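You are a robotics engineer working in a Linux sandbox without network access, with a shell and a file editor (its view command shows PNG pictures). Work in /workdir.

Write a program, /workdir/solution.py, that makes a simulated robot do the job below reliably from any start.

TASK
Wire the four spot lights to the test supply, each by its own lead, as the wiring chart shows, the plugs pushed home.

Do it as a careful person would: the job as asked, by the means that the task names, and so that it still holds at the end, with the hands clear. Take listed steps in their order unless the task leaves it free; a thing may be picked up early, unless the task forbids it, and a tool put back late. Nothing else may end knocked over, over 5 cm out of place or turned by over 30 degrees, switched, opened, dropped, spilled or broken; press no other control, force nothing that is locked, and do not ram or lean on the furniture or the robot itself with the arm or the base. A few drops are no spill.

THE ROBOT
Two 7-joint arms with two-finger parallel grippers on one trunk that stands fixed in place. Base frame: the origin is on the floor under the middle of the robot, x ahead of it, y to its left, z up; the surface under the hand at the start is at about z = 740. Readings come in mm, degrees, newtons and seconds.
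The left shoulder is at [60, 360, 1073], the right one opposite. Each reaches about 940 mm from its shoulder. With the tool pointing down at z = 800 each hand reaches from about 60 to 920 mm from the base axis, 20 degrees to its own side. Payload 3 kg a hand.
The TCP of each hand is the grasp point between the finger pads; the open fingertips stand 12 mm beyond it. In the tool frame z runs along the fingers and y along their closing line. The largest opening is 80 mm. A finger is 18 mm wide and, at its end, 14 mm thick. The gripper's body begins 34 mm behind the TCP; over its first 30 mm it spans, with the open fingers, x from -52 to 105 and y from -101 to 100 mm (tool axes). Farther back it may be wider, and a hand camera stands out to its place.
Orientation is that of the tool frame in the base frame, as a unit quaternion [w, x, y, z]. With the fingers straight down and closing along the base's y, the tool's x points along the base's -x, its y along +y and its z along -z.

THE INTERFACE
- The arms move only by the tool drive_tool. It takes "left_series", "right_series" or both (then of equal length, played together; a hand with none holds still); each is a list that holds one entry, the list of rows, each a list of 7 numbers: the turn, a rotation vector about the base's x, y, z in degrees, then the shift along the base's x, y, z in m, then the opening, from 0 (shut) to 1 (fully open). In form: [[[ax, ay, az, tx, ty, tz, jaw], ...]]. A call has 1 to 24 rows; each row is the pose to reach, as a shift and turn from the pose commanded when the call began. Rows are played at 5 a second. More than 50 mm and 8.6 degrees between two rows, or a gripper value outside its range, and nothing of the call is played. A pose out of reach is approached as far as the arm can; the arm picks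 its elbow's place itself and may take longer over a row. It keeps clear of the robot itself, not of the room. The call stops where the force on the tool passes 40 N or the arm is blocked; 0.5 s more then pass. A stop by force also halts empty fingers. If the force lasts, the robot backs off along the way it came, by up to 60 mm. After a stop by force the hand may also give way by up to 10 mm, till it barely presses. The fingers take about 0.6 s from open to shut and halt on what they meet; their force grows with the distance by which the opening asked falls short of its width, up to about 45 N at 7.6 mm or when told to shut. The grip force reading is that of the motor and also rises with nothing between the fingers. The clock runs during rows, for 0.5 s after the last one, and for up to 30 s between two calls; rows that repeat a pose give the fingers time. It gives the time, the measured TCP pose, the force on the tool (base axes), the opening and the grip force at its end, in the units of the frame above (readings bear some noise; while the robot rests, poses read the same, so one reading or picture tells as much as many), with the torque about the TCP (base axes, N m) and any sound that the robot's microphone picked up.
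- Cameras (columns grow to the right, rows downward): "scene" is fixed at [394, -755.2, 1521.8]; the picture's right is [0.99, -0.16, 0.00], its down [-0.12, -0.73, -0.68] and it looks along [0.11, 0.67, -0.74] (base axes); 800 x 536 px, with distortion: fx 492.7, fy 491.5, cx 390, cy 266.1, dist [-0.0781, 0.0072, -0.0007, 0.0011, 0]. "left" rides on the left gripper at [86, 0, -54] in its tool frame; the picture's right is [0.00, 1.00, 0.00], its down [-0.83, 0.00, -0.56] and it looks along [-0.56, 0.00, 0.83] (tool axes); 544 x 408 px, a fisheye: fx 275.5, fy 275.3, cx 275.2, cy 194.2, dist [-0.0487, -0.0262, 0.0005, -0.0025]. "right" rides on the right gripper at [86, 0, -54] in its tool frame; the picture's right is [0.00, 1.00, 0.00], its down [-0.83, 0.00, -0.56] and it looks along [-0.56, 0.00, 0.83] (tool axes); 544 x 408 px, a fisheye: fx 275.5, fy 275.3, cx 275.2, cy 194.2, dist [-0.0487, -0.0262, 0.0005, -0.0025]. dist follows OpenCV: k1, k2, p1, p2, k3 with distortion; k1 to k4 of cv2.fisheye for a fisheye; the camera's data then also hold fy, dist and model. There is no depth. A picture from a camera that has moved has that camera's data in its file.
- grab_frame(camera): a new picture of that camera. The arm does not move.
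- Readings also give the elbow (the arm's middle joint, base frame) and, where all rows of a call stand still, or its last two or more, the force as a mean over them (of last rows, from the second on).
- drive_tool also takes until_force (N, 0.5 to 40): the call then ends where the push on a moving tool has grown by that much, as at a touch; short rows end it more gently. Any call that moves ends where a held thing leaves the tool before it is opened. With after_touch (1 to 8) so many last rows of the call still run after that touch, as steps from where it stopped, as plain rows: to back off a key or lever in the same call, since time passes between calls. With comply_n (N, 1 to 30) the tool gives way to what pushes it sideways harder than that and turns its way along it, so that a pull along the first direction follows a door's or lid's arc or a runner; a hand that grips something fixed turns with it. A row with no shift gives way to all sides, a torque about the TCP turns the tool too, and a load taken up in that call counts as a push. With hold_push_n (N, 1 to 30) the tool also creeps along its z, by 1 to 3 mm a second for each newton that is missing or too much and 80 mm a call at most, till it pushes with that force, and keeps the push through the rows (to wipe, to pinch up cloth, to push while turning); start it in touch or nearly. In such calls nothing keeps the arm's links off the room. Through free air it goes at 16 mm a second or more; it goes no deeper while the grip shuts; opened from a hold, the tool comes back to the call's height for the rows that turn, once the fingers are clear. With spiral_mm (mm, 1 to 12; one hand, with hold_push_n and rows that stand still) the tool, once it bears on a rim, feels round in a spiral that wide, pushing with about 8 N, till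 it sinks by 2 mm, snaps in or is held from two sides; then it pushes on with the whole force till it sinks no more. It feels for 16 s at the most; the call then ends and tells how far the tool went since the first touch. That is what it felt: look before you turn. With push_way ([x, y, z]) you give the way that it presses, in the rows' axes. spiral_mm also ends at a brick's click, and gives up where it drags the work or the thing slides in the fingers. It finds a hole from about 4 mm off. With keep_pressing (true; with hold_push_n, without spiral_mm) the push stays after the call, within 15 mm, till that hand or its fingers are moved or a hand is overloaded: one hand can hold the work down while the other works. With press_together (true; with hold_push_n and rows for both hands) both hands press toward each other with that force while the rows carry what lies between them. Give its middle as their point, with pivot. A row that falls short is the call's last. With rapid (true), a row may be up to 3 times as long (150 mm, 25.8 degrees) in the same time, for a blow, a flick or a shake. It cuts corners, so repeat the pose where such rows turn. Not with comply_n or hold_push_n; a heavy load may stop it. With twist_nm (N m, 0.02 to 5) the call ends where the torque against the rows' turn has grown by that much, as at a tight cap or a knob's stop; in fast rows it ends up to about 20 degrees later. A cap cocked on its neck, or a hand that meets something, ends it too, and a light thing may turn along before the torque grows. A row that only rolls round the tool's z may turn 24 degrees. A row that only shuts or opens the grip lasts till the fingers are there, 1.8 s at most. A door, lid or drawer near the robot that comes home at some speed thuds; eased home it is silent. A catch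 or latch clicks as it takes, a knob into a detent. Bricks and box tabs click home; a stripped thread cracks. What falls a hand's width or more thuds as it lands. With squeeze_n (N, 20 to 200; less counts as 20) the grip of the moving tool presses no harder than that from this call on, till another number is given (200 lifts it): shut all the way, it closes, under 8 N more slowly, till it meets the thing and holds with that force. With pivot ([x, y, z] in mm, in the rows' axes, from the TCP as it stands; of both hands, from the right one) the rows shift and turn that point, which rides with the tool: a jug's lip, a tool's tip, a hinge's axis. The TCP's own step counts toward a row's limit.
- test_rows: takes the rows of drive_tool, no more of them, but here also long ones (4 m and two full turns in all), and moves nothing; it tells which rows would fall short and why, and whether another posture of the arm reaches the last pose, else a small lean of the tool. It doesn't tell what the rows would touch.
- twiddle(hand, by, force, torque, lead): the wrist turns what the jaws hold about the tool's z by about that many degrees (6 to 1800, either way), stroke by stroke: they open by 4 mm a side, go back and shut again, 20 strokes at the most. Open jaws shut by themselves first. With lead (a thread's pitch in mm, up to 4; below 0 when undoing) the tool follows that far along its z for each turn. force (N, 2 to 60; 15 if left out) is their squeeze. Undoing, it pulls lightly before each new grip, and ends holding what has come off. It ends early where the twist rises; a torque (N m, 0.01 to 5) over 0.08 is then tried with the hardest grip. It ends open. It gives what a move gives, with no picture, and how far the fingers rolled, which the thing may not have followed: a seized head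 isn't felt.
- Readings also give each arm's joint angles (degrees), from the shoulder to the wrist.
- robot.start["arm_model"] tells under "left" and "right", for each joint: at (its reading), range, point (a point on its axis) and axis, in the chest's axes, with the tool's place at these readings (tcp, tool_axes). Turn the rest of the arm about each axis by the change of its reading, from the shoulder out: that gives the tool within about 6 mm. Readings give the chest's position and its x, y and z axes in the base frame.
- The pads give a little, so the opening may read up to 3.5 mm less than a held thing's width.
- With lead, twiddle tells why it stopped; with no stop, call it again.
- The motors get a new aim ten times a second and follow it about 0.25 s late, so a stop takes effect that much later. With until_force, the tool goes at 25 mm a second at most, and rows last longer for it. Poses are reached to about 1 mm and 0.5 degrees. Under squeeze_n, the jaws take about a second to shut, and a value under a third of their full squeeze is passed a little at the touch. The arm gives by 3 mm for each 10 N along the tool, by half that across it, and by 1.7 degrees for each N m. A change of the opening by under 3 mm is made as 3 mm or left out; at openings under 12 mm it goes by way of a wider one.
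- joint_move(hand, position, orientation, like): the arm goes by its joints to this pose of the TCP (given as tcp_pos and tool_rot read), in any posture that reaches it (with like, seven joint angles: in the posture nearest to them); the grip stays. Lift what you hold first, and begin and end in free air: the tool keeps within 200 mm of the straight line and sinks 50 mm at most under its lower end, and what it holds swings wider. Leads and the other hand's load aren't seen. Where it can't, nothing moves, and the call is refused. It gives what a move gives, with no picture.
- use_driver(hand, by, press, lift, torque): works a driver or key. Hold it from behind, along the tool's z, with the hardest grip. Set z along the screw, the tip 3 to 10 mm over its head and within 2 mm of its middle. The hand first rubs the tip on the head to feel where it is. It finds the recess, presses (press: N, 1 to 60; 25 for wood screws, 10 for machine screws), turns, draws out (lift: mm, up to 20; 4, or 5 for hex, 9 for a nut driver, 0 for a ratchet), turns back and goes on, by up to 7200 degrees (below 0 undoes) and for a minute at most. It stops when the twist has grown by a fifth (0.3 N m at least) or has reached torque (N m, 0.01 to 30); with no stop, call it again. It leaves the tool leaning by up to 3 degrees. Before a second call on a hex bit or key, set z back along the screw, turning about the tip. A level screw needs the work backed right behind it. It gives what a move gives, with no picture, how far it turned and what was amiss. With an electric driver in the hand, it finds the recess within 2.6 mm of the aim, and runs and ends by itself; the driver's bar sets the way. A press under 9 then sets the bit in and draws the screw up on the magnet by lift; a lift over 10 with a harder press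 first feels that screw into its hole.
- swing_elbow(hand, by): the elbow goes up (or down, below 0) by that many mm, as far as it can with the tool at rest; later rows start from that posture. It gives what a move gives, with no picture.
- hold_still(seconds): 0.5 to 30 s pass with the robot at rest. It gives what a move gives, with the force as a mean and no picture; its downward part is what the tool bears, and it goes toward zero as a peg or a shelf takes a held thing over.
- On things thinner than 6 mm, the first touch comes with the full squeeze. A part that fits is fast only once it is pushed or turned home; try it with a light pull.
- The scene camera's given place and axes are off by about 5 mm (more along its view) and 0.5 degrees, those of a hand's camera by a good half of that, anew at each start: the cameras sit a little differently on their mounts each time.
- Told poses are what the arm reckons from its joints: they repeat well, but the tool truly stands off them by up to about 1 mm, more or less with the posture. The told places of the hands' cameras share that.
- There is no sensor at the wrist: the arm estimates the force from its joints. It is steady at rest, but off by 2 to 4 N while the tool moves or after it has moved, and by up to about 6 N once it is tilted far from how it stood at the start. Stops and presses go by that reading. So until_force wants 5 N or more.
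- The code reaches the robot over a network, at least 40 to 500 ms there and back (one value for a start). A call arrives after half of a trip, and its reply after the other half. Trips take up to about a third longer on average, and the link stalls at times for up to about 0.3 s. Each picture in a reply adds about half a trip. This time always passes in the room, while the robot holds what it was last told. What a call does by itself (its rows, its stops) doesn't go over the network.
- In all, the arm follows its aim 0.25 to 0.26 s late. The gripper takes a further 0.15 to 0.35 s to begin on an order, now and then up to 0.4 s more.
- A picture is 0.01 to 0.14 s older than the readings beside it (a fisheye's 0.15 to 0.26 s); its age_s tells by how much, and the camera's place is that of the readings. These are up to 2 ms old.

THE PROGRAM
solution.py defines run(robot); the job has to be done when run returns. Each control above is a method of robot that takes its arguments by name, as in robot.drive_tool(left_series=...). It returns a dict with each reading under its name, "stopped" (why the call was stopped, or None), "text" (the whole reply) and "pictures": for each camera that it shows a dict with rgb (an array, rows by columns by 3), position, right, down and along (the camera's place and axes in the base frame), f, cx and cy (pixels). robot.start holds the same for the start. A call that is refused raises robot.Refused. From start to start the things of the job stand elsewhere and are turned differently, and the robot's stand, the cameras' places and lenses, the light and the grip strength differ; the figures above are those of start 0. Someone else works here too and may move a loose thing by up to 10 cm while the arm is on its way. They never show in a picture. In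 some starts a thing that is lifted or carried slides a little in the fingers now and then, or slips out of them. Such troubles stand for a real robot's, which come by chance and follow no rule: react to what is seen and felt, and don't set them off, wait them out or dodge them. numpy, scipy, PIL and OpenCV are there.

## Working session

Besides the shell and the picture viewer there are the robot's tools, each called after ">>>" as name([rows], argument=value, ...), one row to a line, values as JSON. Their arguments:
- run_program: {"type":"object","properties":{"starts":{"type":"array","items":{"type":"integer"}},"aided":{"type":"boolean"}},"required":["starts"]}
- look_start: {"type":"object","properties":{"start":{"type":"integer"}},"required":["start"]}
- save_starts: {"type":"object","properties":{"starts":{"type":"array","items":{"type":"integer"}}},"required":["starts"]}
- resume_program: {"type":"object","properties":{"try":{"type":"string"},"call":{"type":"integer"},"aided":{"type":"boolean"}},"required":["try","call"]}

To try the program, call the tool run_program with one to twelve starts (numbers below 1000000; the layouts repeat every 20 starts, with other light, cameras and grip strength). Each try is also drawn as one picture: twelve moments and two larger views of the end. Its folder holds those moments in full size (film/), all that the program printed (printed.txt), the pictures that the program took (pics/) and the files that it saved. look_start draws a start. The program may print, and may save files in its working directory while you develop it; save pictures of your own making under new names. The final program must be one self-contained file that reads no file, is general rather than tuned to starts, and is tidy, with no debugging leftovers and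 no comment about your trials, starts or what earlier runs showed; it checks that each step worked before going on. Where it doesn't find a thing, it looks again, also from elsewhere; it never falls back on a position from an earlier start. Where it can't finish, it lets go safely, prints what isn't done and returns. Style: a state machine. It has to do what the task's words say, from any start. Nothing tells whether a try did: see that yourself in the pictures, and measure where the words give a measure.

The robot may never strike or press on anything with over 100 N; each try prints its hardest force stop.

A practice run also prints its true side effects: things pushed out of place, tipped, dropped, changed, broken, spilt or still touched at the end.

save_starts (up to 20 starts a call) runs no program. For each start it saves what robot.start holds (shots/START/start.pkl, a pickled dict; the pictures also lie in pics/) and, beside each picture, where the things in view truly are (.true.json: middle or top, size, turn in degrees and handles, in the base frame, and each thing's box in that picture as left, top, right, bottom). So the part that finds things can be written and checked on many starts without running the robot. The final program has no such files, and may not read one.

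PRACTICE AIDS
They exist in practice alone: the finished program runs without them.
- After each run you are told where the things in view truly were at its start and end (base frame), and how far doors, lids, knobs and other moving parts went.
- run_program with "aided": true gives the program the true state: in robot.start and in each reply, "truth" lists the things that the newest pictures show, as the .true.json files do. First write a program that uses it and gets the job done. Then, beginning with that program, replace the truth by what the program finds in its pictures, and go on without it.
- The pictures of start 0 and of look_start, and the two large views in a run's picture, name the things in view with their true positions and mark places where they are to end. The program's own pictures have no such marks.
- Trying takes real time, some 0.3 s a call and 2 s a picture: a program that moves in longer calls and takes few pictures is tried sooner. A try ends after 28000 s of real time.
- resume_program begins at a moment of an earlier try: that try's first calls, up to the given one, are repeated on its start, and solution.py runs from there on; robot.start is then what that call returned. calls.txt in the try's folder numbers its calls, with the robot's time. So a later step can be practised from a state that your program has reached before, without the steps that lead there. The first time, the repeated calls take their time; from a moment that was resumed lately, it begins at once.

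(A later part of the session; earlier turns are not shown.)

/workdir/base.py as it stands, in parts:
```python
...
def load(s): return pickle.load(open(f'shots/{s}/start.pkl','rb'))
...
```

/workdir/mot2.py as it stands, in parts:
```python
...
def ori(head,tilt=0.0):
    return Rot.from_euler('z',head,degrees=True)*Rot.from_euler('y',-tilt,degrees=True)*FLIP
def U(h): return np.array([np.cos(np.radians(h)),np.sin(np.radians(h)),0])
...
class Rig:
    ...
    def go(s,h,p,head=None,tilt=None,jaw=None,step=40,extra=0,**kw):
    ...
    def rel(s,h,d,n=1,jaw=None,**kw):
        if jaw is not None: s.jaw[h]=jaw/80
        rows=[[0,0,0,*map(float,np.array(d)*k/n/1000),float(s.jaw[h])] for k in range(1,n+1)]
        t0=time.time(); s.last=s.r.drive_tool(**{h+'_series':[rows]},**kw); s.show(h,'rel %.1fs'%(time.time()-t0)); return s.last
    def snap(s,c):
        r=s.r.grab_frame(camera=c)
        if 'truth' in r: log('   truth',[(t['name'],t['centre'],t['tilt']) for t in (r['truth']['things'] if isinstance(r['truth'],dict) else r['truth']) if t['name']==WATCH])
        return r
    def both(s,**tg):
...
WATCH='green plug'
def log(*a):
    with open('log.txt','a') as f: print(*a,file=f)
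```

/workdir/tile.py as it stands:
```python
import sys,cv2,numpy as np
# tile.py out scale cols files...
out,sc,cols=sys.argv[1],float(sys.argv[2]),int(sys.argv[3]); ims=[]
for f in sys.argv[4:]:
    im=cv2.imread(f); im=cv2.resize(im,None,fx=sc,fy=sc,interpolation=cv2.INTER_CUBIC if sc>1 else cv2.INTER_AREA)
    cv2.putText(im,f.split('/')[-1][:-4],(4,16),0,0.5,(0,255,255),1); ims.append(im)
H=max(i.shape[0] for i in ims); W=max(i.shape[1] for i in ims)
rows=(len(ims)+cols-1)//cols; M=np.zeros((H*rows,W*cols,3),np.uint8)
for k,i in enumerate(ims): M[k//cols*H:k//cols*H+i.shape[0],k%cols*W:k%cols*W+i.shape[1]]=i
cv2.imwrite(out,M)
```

```bash
cd /workdir && for s in 5 8 11 14; do cut -c1-330 runs/007_start$s/log.txt | grep -v '>>' | tail -n +5; echo; done; python3 tile.py v/a.png 0.7 4 $(for s in 5 8 11 14; do ls runs/007_start$s/pics/*.png | tail -4; done)
```

```text
go3 0.7s t 8.9 None left [507.3  61.7 819. ] [-0.4 -0.2 -0.3] F [0.4, 0.4, -2.4] gap 0.0 34.5 [23.3, 23.2, 12.2, 133.0, -119.9, 31.5, -33.6]
   truth [('red plug', [558.0, 62.0, 747.0], 90), ('red plug', [443.0, -405.0, 747.0], 90)]
go4 1.4s t 10.8 None left [556.1  61.8 789. ] [ 0.2 -0.2  0.2] F [0.4, -0.6, -0.6] gap 0.0 34.0 [21.9, 31.8, 10.5, 123.9, -121.9, 30.8, -35.2]
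go1 0.7s t 11.7 None left [557.6  61.8 777.4] [ 0.2 -0.2  0.3] F [0.7, -1.1, -1.1] gap 0.0 34.7 [21.9, 33.7, 10.6, 122.9, -123.2, 31.5, -33.9]
go7 1.3s t 13.8 stopped in row 7 (left hand): the force on the tool changed by as much as was asked; the commanded pose now lies on the row's line, as far along as the tool got left [557.   62.6 769.3] [-0.3  0.4 -0.2] F [0.8, 1.5, -0.7] gap 0.0 33.4 [21.4, 34.8, 10.7, 122.3, -124.7, 30.9, -32.9]
   truth [('red plug', [558.0, 62.0, 747.0], 90), ('red plug', [443.0, -405.0, 747.0], 90)]
rel 1.2s t 15.4 stopped in row 3 (left hand): the force on the tool passed its limit at 40 N (the readings are from after the stop); the commanded pose is now the measured one left [547.9  63.  769.3] [-0.3 -0.  -0.2] F [0.4, 0.4, 0.8] gap 0.0 0.0 [21.9, 34.0, 11.0, 123.9, -125.4, 32.1, -31.5]
   truth [('red plug', [551.0, 63.0, 747.0], 90), ('red plug', [443.0, -405.0, 747.0], 90)]
rel 0.8s t 16.8 None left [547.3  62.9 818.4] [-0.2  0.1 -0.2] F [0.3, -2.9, -1.7] gap 0.0 0.1 [21.7, 26.6, 10.7, 127.0, -119.5, 28.8, -37.3]
   truth [('red plug', [551.0, 63.0, 747.0], 90), ('red plug', [443.0, -405.0, 747.0], 90)]

go3 0.5s t 8.2 None left [507.5 -29.5 819.1] [-0.5  0.2 -0.1] F [-0.3, -1.2, -0.7] gap 0.0 33.2 [43.8, 28.8, -0.4, 122.6, -103.4, 29.4, -40.5]
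   truth [('green plug', [558.0, -29.0, 747.0], 90), ('green plug', [529.0, -485.0, 747.0], 90)]
go4 1.1s t 9.8 None left [557.4 -27.7 788.7] [ 0.   0.1 -0.1] F [-1.3, -1.6, -1.0] gap 0.0 33.2 [41.1, 37.0, -1.6, 113.6, -105.4, 27.1, -41.6]
go1 1.0s t 10.5 None left [555.5 -29.9 777.3] [ 0.  -0.  -0.1] F [-1.2, -1.4, -1.5] gap 0.0 33.4 [41.3, 38.6, -1.4, 112.7, -106.5, 27.6, -40.2]
go7 1.6s t 12.6 stopped in row 7 (left hand): the force on the tool changed by as much as was asked; the commanded pose now lies on the row's line, as far along as the tool got left [556.9 -29.5 769.2] [-0.  -0.   0.4] F [-0.5, -1.1, -0.6] gap 0.0 33.0 [41.2, 39.8, -1.4, 112.0, -106.7, 27.9, -39.4]
   truth [('green plug', [558.0, -29.0, 747.0], 90), ('green plug', [529.0, -485.0, 747.0], 90)]
rel 3.4s t 15.5 None left [449.8 -29.6 758. ] [-0.2 -0.5  0.5] F [4.2, -2.1, 9.3] gap 0.0 33.0 [47.4, 34.0, 2.3, 125.4, -108.8, 36.2, -28.1]
   truth [('green plug', [548.0, -28.0, 747.0], 90), ('green plug', [529.0, -485.0, 747.0], 90)]
rel 1.3s t 16.6 None left [446.8 -28.7 803.8] [0.  0.1 0.5] F [0.6, -1.1, -0.6] gap 0.0 32.7 [46.8, 26.7, 2.6, 129.3, -103.6, 34.6, -34.7]
   truth [('green plug', [548.0, -28.0, 747.0], 90), ('green plug', [529.0, -485.0, 747.0], 90)]

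go4 0.8s t 9.3 None right [ 511.3 -282.   818.4] [0.1 0.4 0.1] F [-2.2, 4.4, -2.4] gap 0.0 19.6 [17.0, 15.1, -6.3, 144.2, -164.3, 23.9, -5.5]
   truth [('green plug', [456.0, 160.0, 747.0], 90), ('green plug', [562.0, -282.0, 747.0], 90)]
go4 0.9s t 11.5 stopped in row 4 (right hand): the force on the tool passed its limit at 40 N (the readings are from after the stop); the commanded pose is now the measured one right [ 560.  -281.9  789.1] [-0.5 -0.  -0.1] F [-1.1, 5.4, -2.1] gap 0.0 0.1 [7.9, 24.5, 1.0, 134.6, -163.5, 24.7, -9.3]
go1 0.4s t 12.4 None right [ 560.2 -282.3  778. ] [ 0.3 -0.  -0. ] F [-5.2, 4.9, 3.3] gap 0.0 0.1 [2.6, 26.4, 5.7, 134.3, -163.9, 26.4, -10.6]
go7 0.6s t 13.7 stopped in row 3 (right hand): the force on the tool changed by as much as was asked; the commanded pose now lies on the row's line, as far along as the tool got right [ 560.2 -282.2  777.6] [-0.   0.3  0.1] F [-1.3, 4.1, -2.5] gap 0.0 0.0 [2.9, 26.5, 5.5, 134.1, -163.3, 26.1, -11.4]
   truth [('green plug', [456.0, 160.0, 747.0], 90), ('green plug', [562.0, -282.0, 747.0], 90)]
rel 2.9s t 16.9 None right [ 454.  -281.5  757.4] [-0.3 -0.6  0.1] F [5.1, 3.4, 7.5] gap 0.0 0.5 [4.1, 21.5, 8.0, 152.5, -163.7, 40.3, -6.9]
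   truth [('green plug', [456.0, 160.0, 747.0], 90), ('green plug', [562.0, -282.0, 747.0], 90)]
rel 1.4s t 18.4 None right [ 450.7 -282.   803.5] [-0.   0.2  0.1] F [0.5, 5.1, -3.5] gap 0.0 0.0 [0.8, 11.7, 10.9, 155.1, -161.7, 32.4, -9.0]
   truth [('green plug', [456.0, 160.0, 747.0], 90), ('green plug', [562.0, -282.0, 747.0], 90)]

go4 1.0s t 10.5 None right [ 509.8 -358.1  819.5] [-0.1 -0.  -0. ] F [-2.3, 4.7, 0.1] gap 0.0 28.9 [109.5, -31.1, -120.4, 147.9, -162.1, 29.9, -44.6]
   truth [('blue plug', [473.0, 90.0, 747.0], 90), ('blue plug', [561.0, -359.0, 747.0], 90)]
go4 1.2s t 12.4 None right [ 559.9 -359.5  787.9] [ 0.3 -0.4 -0.1] F [-1.6, 3.5, -0.3] gap 0.0 28.6 [117.8, -41.5, -128.4, 138.0, -161.2, 31.2, -50.8]
go1 0.4s t 13.3 None right [ 560.  -359.2  776.9] [ 0.  -0.1  0. ] F [-1.1, 3.9, 0.2] gap 0.0 28.7 [119.6, -42.7, -130.2, 137.3, -161.8, 32.1, -50.7]
go7 1.6s t 15.4 stopped in row 7 (right hand): the force on the tool changed by as much as was asked; the commanded pose now lies on the row's line, as far along as the tool got right [ 559.9 -358.3  768.7] [ 0.1  0.3 -0.1] F [-1.7, 4.0, 0.9] gap 0.0 28.5 [120.1, -44.2, -130.9, 136.7, -162.0, 32.4, -51.1]
   truth [('blue plug', [473.0, 90.0, 747.0], 90), ('blue plug', [561.0, -359.0, 747.0], 90)]
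rel 2.6s t 18.3 None right [ 487.  -358.9  761. ] [0.  0.5 0. ] F [-0.3, 3.3, -0.2] gap 0.0 28.8 [96.6, -58.3, -122.1, 150.3, -164.8, 43.2, -70.5]
   truth [('blue plug', [473.0, 90.0, 747.0], 90), ('blue plug', [550.0, -361.0, 747.0], 90)]
rel 0.7s t 19.8 None right [ 485.8 -359.   810.3] [0.  0.6 0. ] F [-2.1, 3.5, -1.2] gap 0.0 28.7 [81.2, -69.3, -113.2, 155.9, -155.2, 46.9, -91.6]
   truth [('blue plug', [473.0, 90.0, 747.0], 90), ('blue plug', [550.0, -361.0, 747.0], 90)]
```

View /workdir/v/a.png

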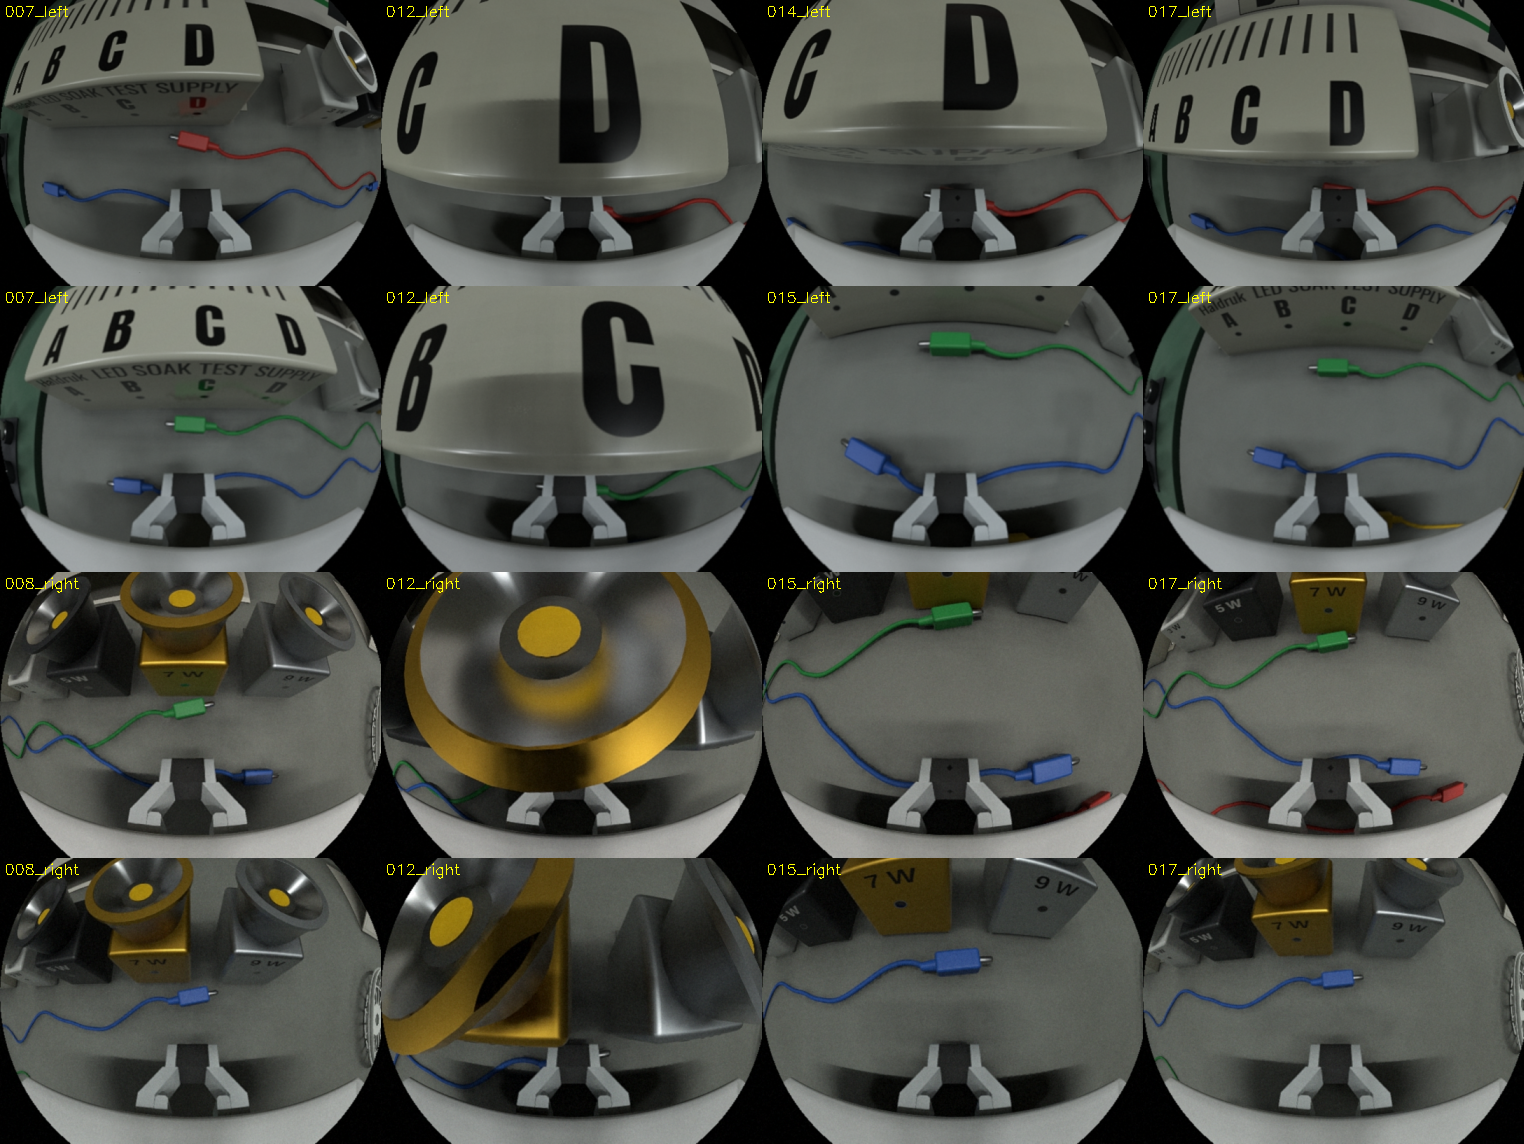

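```bash
cd /workdir && python3 - <<'E'
from base import *
S=load(11); print({k:v for k,v in S['arm_model'].items() if k not in('left','right')})
A=S['arm_model']['right']
print(A if not isinstance(A,dict) else '\n'.join(f'{k}: {v}' for k,v in A.items()))
E
ls runs/007_start11/film; cat runs/007_start11/calls.txt | cut -c1-150
```

```text
{}
at: [6.08, -14.64, 5.49, 132.63, 1.59, 61.94, 10.64]
range: [[-164.0, 164.0], [-99.0, 99.0], [-164.0, 164.0], [6.0, 174.0], [-164.0, 164.0], [-33.0, 179.0], [-209.0, 119.0]]
point: [[60.0, -360.0, 0.0], [60.0, -360.0, 0.0], [-19.4, -368.5, 305.7], [58.8, -352.2, 326.5], [429.5, -280.1, 218.7], [429.5, -280.1, 218.7], [516.0, -263.8, 111.7]]
axis: [[0.0, 0.0, 1.0], [-0.106, 0.9944, 0.0], [-0.2513, -0.0268, 0.9675], [-0.1975, 0.98, -0.0242], [0.8673, 0.1632, -0.4702], [-0.1848, 0.9828, 0.0003], [0.0001, 0.0003, -1.0]]
slides: [False, False, False, False, False, False, False]
tcp: [516.0, -263.8, 11.7]
tool_axes: [[-1.0, -0.0002, -0.0001], [-0.0002, 1.0, 0.0003], [0.0001, 0.0003, -1.0]]
00_0s.png
01_0s.png
02_4s.png
03_4s.png
04_4s.png
05_9s.png
06_9s.png
07_17s.png
08_17s.png
09_17s.png
10_19s.png
11_19s.png
1 3.3 s drive_tool
2 3.5 s grab_frame
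3 3.9 s grab_frame
4 4.2 s grab_frame
5 7.7 s drive_tool
6 9.3 s drive_tool
7 9.6 s grab_frame
8 11.5 s drive_tool
9 12.4 s drive_tool
10 13.7 s drive_tool
11 13.9 s grab_frame
12 16.9 s drive_tool
13 17.2 s grab_frame
14 18.4 s drive_tool
15 18.6 s grab_frame
```

View /workdir/runs/007_start11/film.png

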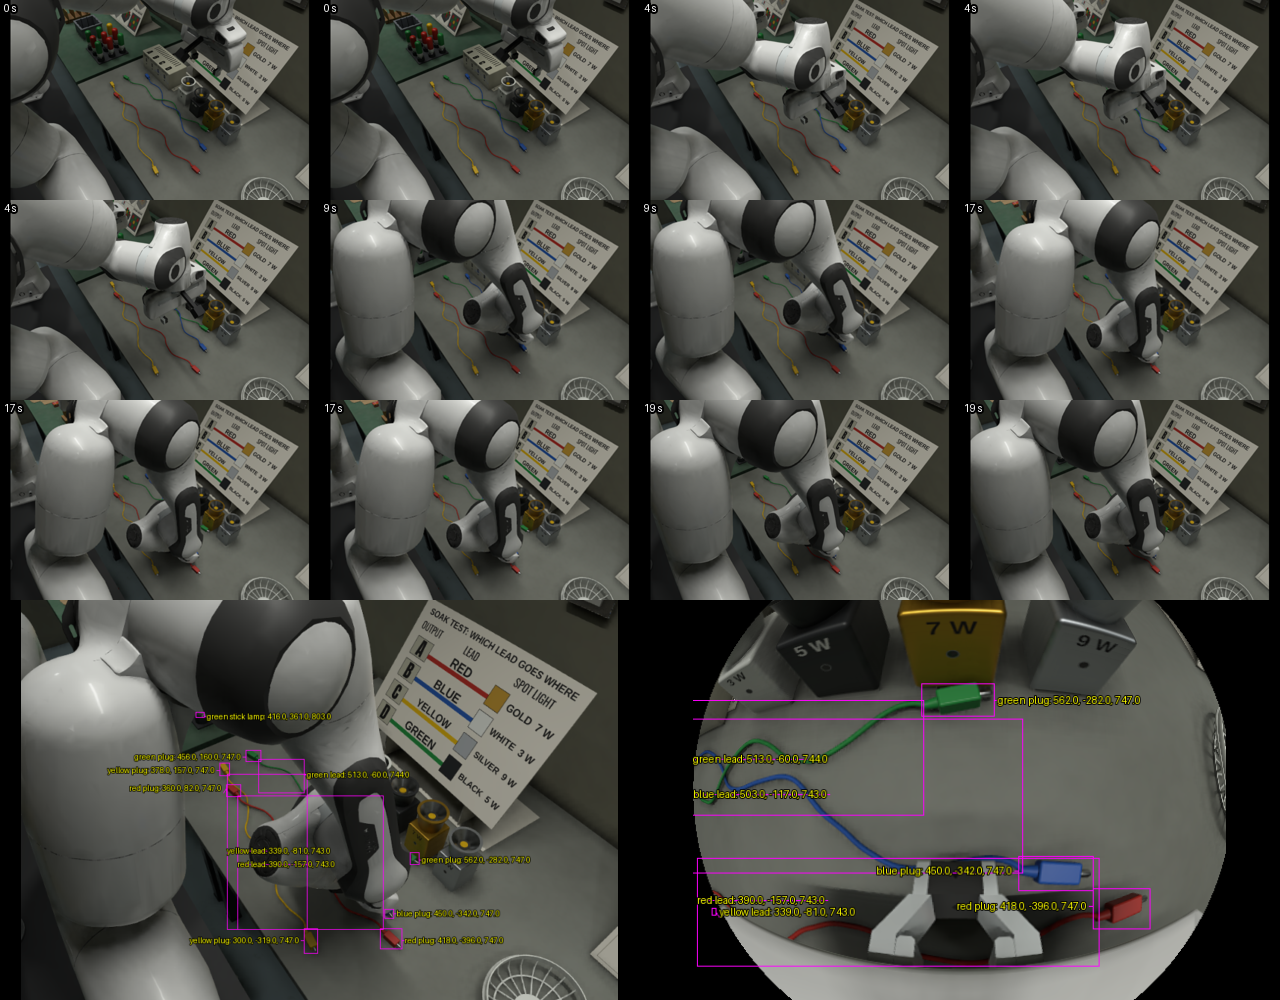

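```bash
cd /workdir
cat > k1.py <<'E'
from base import *
from mot2 import ori
from scipy.optimize import least_squares
S=load(11)
class Arm:
    def __init__(s,h):
        A=S['arm_model'][h]; s.at=np.array(A['at']); s.rg=np.array(A['range']); s.pt=np.array(A['point']); s.ax=np.array(A['axis']); s.ax/=np.linalg.norm(s.ax,axis=1)[:,None]
        s.tcp=np.array(A['tcp']); s.R=np.array(A['tool_axes']).T; s.c=np.array(S['chest position'])
    def fk(s,q):
        R=np.eye(3); t=np.zeros(3); pts=[]
        for i in range(7):
            pts.append(R@s.pt[i]+t+s.c)
            Ri=Rot.from_rotvec(s.ax[i]*np.radians(q[i]-s.at[i])).as_matrix(); t=t+R@(s.pt[i]-Ri@s.pt[i]); R=R@Ri
        return R@s.tcp+t+s.c,R@s.R,pts
    def ik(s,p,R,q0,w=0.02):
        def f(q):
            a,B,_=s.fk(q); return np.r_[a-p,Rot.from_matrix(B@R.T).as_rotvec(degrees=True)*3,w*(q-q0)*[1,.3,1,.3,.3,.3,.1]]
        r=least_squares(f,np.clip(q0,s.rg[:,0]+4,s.rg[:,1]-4),bounds=(s.rg[:,0]+3,s.rg[:,1]-3)); return r.x,np.linalg.norm(r.fun[:6])
if __name__=='__main__':
    print(S['chest position'],S['arm_model']['left']['range'])
    a=Arm('right')
    for name,x,z,head,tilt in [('ins',556,790,0,20),('ins back',420,800,0,20),('pinch',555,762,0,45),('pinch back',440,770,0,45),('pick',280,757,-90,20),('pick',450,757,-90,20)]:
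        for y in (-50,-200,-360,-460,-545):
            o=[]
            for q0 in ([0,10,0,140,0,-10,-180],[0,10,0,140,-150,20,-20],[0,10,0,140,150,20,20]):
                q,e=a.ik(np.array([x,y,z]),ori(head,tilt).as_matrix(),np.array(q0,float)); o.append(' '.join('%4d'%v for v in q)+(' !%3d'%e if e>1 else '     '))
            print('%-10s %4d |'%(name,y),'|'.join(o))
E
python3 k1.py
```

```text
[-0.1, -0.1, 1073.2] [[-164.0, 164.0], [-99.0, 99.0], [-164.0, 164.0], [6.0, 174.0], [-164.0, 164.0], [-33.0, 179.0], [-209.0, 119.0]]
ins         -50 |   17   32   10  122  -65   15  -92     |  12   33   16  121  -69   18  -90     |  36   46    5   92  144  -29   68     
ins        -200 |    7   27    2  132  -81    4  -90     |   3   27    6  131  -82    5  -89     |  20   35    9  115  126  -18   76     
ins        -360 |    0   25    0  147    0  -12 -179     |   1   31   -5  117 -160  -11  -20     |  -1   31    5  117  160  -11   20     
ins        -460 |  -22   26    3  143  -27  -10 -171     | -16   32   -4  118 -138  -13  -58     | -24   33   15  114  160  -13    4     
ins        -545 |  -41   28   18  140    0   -6 -205     | -21   36  -11  113 -126  -20  -79     |  -4   28   -8  130   80    7   89     
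ins back    -50 |   19   21   16  139  -82   16  -67     |  16   21   18  139  -82   17  -67     |  42   32   14  125  113  -26  115     
ins back   -200 |    6   15    8  148 -113    7  -53     |   7   15    7  148 -113    7  -53     |  61   23  -26  137  160   -5   56     
ins back   -360 |    0   15    0  170    0  -26 -179     | -15   15    9  145 -160    0  -25     |  15   15   -9  145  160    0   25     
ins back   -460 |  -15   17  -11  166  -29  -24 -176     | -51   19   26  142 -160   -1  -46     |  -3   14   -3  148  131    3   42     
ins back   -545 |  -24   21  -20  153  -65  -22 -155     | -63   25   25  134 -160   -7  -59     |  -9   15   -9  147  107    8   56     
pinch       -50 |   67   51  -20  125   46  -29 -169     |  17   37   16  121 -123   34  -35     |  90   64  -47  106  160   -1   90     
pinch      -200 |   71   52  -43  142    0  -29 -129 ! 25|   8   30    9  131 -148   30  -19     |  91   64  -55  127  160   20   87     
pinch      -360 |    0   33    0  146    0  -29 -179 ! 47| -68   52   53  138 -160   36  -62     |  68   52  -53  138  160   36   62     
pinch      -460 |  -49   41   29  144   -7  -29 -205 ! 37| -88   64   56  133 -160   28  -84     |  -5   28   -6  133  160   28   12     
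pinch      -545 |  -62   46   29  140  -22  -29 -205 ! 22| -92   64   54  125 -160   16  -88     | -10   31  -10  130  144   30   21     
pinch back  -50 |   91   49  -29  143   45  -29 -149     |  21   28   21  138 -121   42  -26     | 112   63  -51  122  160    0  104     
pinch back -200 |  100   56  -53  160    0  -29 -108 ! 32|  11   20   13  151 -146   39  -12     | 119   71  -56  145  160   23  110     
pinch back -360 |    0   22    0  164    0  -29 -179 ! 69|-102   72   59  159 -160   48  -94 ! 11| 102   72  -59  159  160   48   94 ! 11
pinch back -460 |  -71   36   33  161  -23  -29 -205 ! 53|-123   82   54  153 -160   35 -119     |  -7   18   -8  154  158   38    7     
pinch back -545 |  -82   42   30  154  -39  -29 -205 ! 33|-118   69   56  142 -160   18 -108     | -13   21  -14  149  142   39   14     
pick        -50 |   27   24   25  143  -39   37   -1     |  22   26   30  143  -42   38    1     |  21   42   26  118  160  -29  115 !135
pick       -200 |   17   14   16  162  -55   25   -1     |  14   14   18  162  -56   25   -1     |  13   31   17  137  160  -22  115 ! 97
pick       -360 |   61   25  -18  170   75   -6 -121     |  59   33  -42  151 -160  -10   92     |  27   25  -13  151  160  -10  115 ! 42
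pick       -460 |   58   51  -68  170  -64  -29  -29 !  4| -12   13  -13  165 -115   16    0     |  39   31  -34  153  160   -3  115 !  5
pick       -545 |   32   45  -62  170  -42  -29  -68 !  1| -18   17  -22  157 -127   10   -2     |  23   32  -38  150  160    0   99     
pick        -50 |   22   33   17  123  -37   44  -18     |  17   34   23  123  -41   46  -16     |  27   45   12  101  160  -29  115 !105
pick       -200 |   13   24   10  140  -46   32  -24     |   8   25   14  139  -48   33  -22     |  23   40    3  113  160  -29  115 ! 65
pick       -360 |    1   21   -1  147  -61   22  -30     |  -1   21    1  147  -62   23  -29     |  22   39  -11  119  160  -28  115 ! 18
pick       -460 |   -5   22   -9  146  -69   16  -36     |  -9   22   -6  146  -70   17  -36     |  17   39  -17  121  156  -22  115     
pick       -545 |   23   32  -38  150    1    0 -100     | -15   24  -12  142  -72   13  -44     |   1   39  -11  120  144  -21  115     
```

```bash
cd /workdir && ls runs/004_start0/pics/*.png | tr '\n' ' '; python3 tile.py v/a.png 0.9 4 $(for s in 004_start0 004_start7 005_start19; do ls runs/$s/pics/*.png | grep -v /000_ | head -4; done)
```

```text
runs/004_start0/pics/000_left.png runs/004_start0/pics/000_right.png runs/004_start0/pics/000_scene.png runs/004_start0/pics/002_left.png runs/004_start0/pics/003_right.png runs/004_start0/pics/005_left.png runs/004_start0/pics/006_right.png runs/004_start0/pics/009_left.png runs/004_start0/pics/010_right.png 
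```

View /workdir/v/a.png

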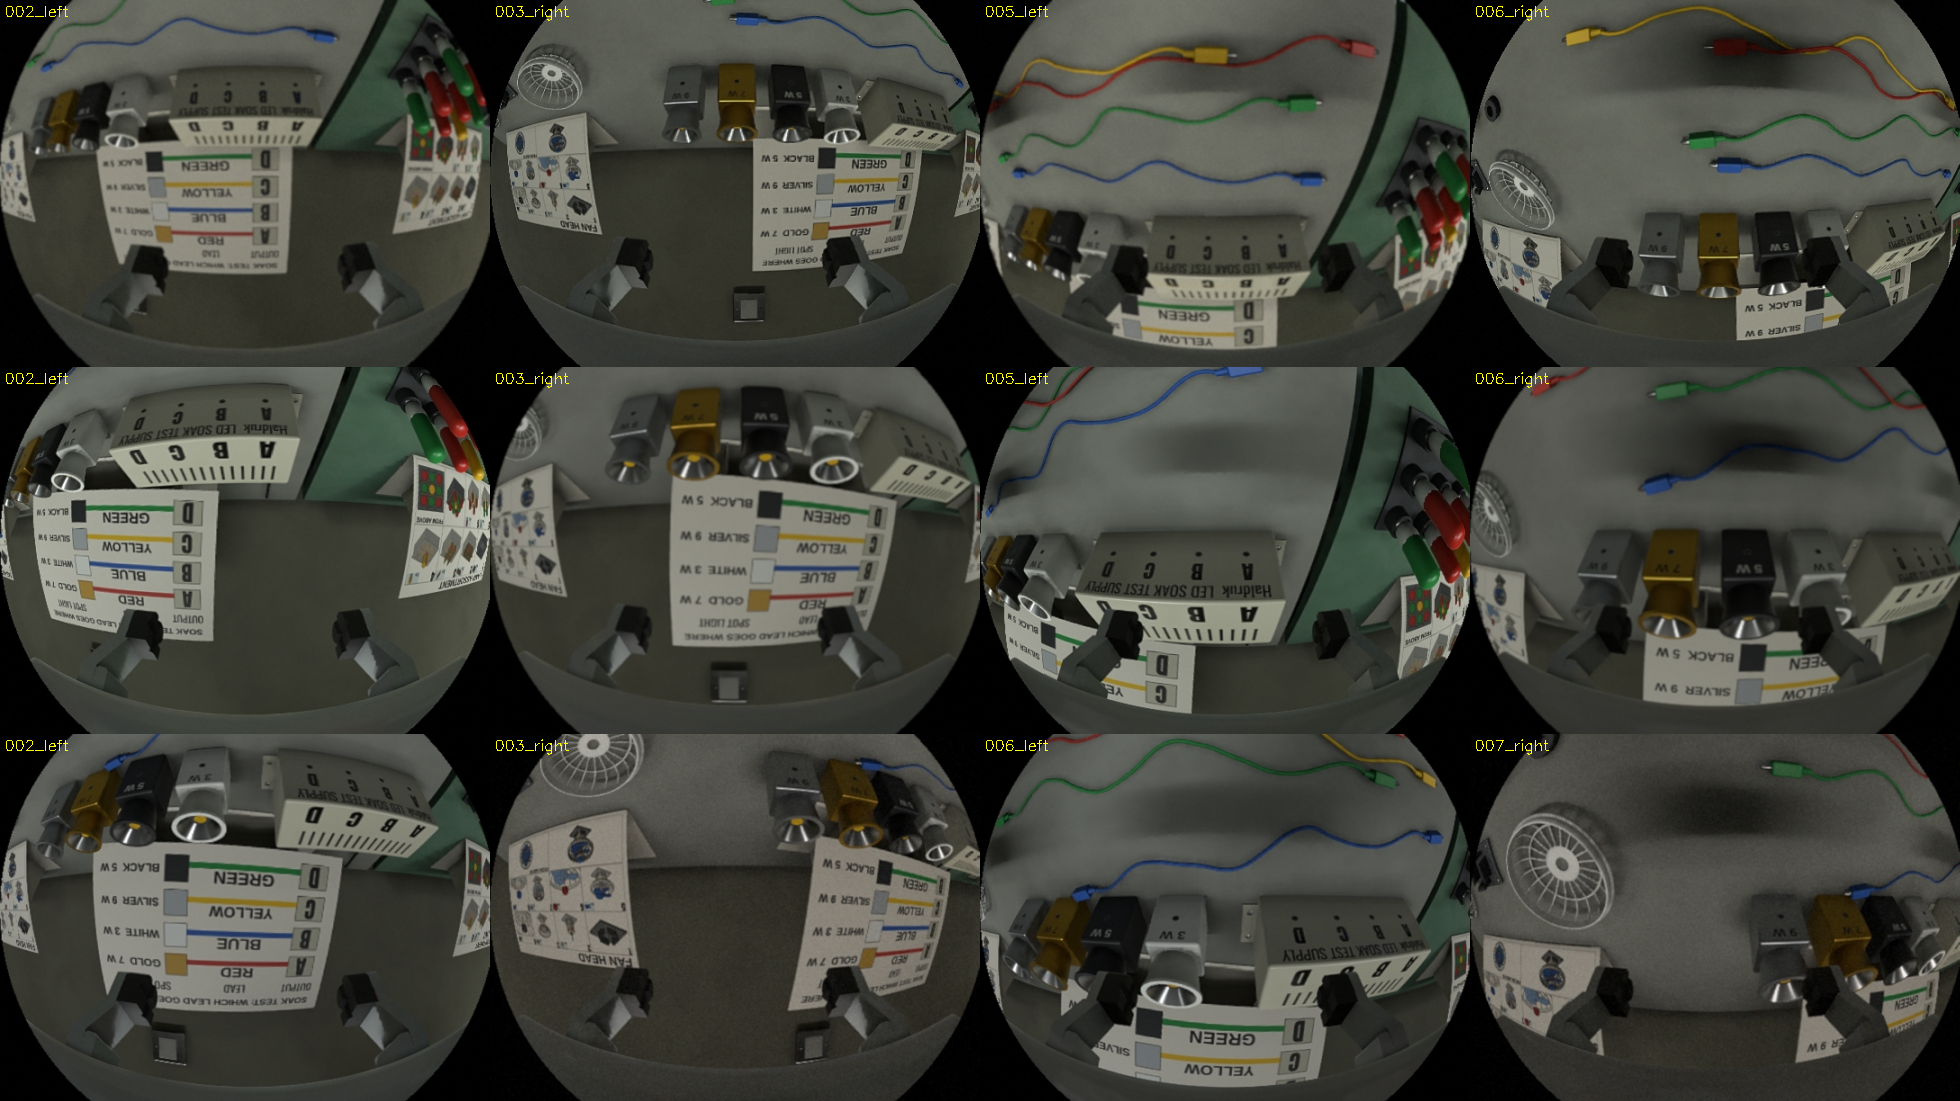

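```bash
cd /workdir && cp mot2.py solution.py; cat >> solution.py <<'E'
def things(r): return r['truth']['things'] if isinstance(r['truth'],dict) else r['truth']
def find(g,h,col):
    for cam in (h,'scene'):
        T=things(g.snap(cam))
        P=[np.array(t['centre']) for t in T if t['name']==col+' plug']
        L=[np.array(t['corners']) for t in T if t['name']==col+' lead']
        if not P or not L: continue
        L=L[0]; e=L[np.argmax(L[:,1]*(1 if h=='left' else -1))]
        c=min(P,key=lambda p:np.linalg.norm(p-e))
        if np.linalg.norm(c-e)<30: return c,np.degrees(np.arctan2(*(c-e)[[1,0]]))
def job(g,h,col,S,F,D,pull=False):
    global WATCH; WATCH=col+' plug'
    y0=D+120 if h=='left' else D-330
    g.go(h,[F-169,y0,966],90 if h=='left' else -90,15,30)
    c,a=find(g,h,col); log(col,h,c,a)
    T=c-4.5*U(a); T[2]=757
    g.go(h,T+45*Z,a,20); g.snap(h)
    g.go(h,T,step=15,until_force=8); g.rel(h,[0,0,0],jaw=0); g.snap(h)
    g.go(h,T+55*Z); g.snap(h)
    g.go(h,[F-130,S,812],0,20); g.snap(h)
    g.go(h,[F-75,S,812]); g.snap(h)
    g.go(h,[F-34,S,812]); g.go(h,[F-34,S,790],step=10)
    g.rel(h,[18,0,0],6,until_force=6)
    g.rel(h,[0,0,0],3,hold_push_n=20,spiral_mm=4,push_way=[1,0,0]); g.snap(h)
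    if pull:
        for k in range(8): g.rel(h,[-1,0,0],3); g.snap('scene')
        g.rel(h,[0,0,0],3,hold_push_n=20,spiral_mm=4,push_way=[1,0,0])
    g.rel(h,[0,0,0],2,jaw=27); g.rel(h,[-15,0,40],3); g.go(h,[F-110,S,850]); g.snap(h)
    g.go(h,[F-169,D-130,966],0,15,80); g.snap(h)
    g.go(h,[400,420,1000] if h=='left' else [400,-560,1000],90 if h=='left' else -90,0)
def run(robot):
    g=Rig(robot); F,D=(675,-40) if abs(robot.start['left_tcp_pos'][0]-407.9)<1 else (575,60)
    g.both(left=([400,420,1000],90,0),right=([400,-560,1000],-90,0))
    job(g,'left','red',D+150,F,D,True); job(g,'right','red',D-289,F,D)
    job(g,'left','yellow',D+50,F,D); job(g,'right','yellow',D-371,F,D)
    job(g,'left','green',D,F,D); job(g,'right','green',D-207,F,D)
E
```

```text
(no output)
```

>>> run_program(starts=[0], aided=true)

```text
start 0: the program ran to its end; ended at 272 s after 168 calls; force stops 0; side effects: none; picture: runs/008_start0/film.png
truly, at the start (base frame, mm): red lead middle [446.0, -77.0, 743.0]; red plug middle [423.0, 163.0, 747.0], turned 31.0 degrees; red plug middle [438.0, -318.0, 747.0], turned -88.0 degrees; blue lead middle [586.0, -87.0, 743.0]; blue plug middle [596.0, 142.0, 747.0], turned 15.0 degrees; blue plug middle [577.0, -315.0, 747.0], turned 17.0 degrees; yellow lead middle [426.0, -217.0, 743.0]; yellow plug middle [443.0, 23.0, 747.0], turned 4.0 degrees; yellow plug middle [409.0, -457.0, 747.0], turned 6.0 degrees; green lead middle [515.0, -118.0, 743.0]; green plug middle [490.0, 110.0, 747.0], turned 23.0 degrees; green plug middle [541.0, -345.0, 747.0], turned 21.0 degrees; green stick lamp middle [516.0, 311.0, 803.0], turned 30.0 degrees; red stick lamp middle [580.0, 311.0, 803.0], turned -130.0 degrees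; guard nut middle [455.0, -655.0, 746.0], turned -90.0 degrees; red stick lamp middle [516.0, 375.0, 803.0], turned 150.0 degrees
truly, at the end (base frame, mm): red lead middle [615.0, -106.0, 766.0]; red plug middle [660.0, 108.0, 780.0], turned -98.0 degrees; red plug middle [661.0, -328.0, 780.0], turned -173.0 degrees; blue lead middle [586.0, -87.0, 743.0]; blue plug middle [596.0, 142.0, 747.0], turned 15.0 degrees; blue plug middle [577.0, -315.0, 747.0], turned 21.0 degrees; yellow lead middle [605.0, -197.0, 763.0]; yellow plug middle [660.0, 9.0, 780.0], turned 89.0 degrees; yellow plug middle [660.0, -410.0, 781.0], turned 18.0 degrees; green lead middle [518.0, -134.0, 751.0]; green plug middle [661.0, -40.0, 780.0], turned 124.0 degrees; green plug middle [588.0, -255.0, 761.0], turned 150.0 degrees; green stick lamp middle [516.0, 439.0, 803.0], turned -50.0 degrees; red stick lamp middle [516.0, 375.0, 803.0], turned 150.0 degrees; green stick lamp middle [516.0, 311.0, 803.0], turned 30.0 degrees; green stick lamp middle [580.0, 439.0, 803.0], turned 110.0 degrees
```

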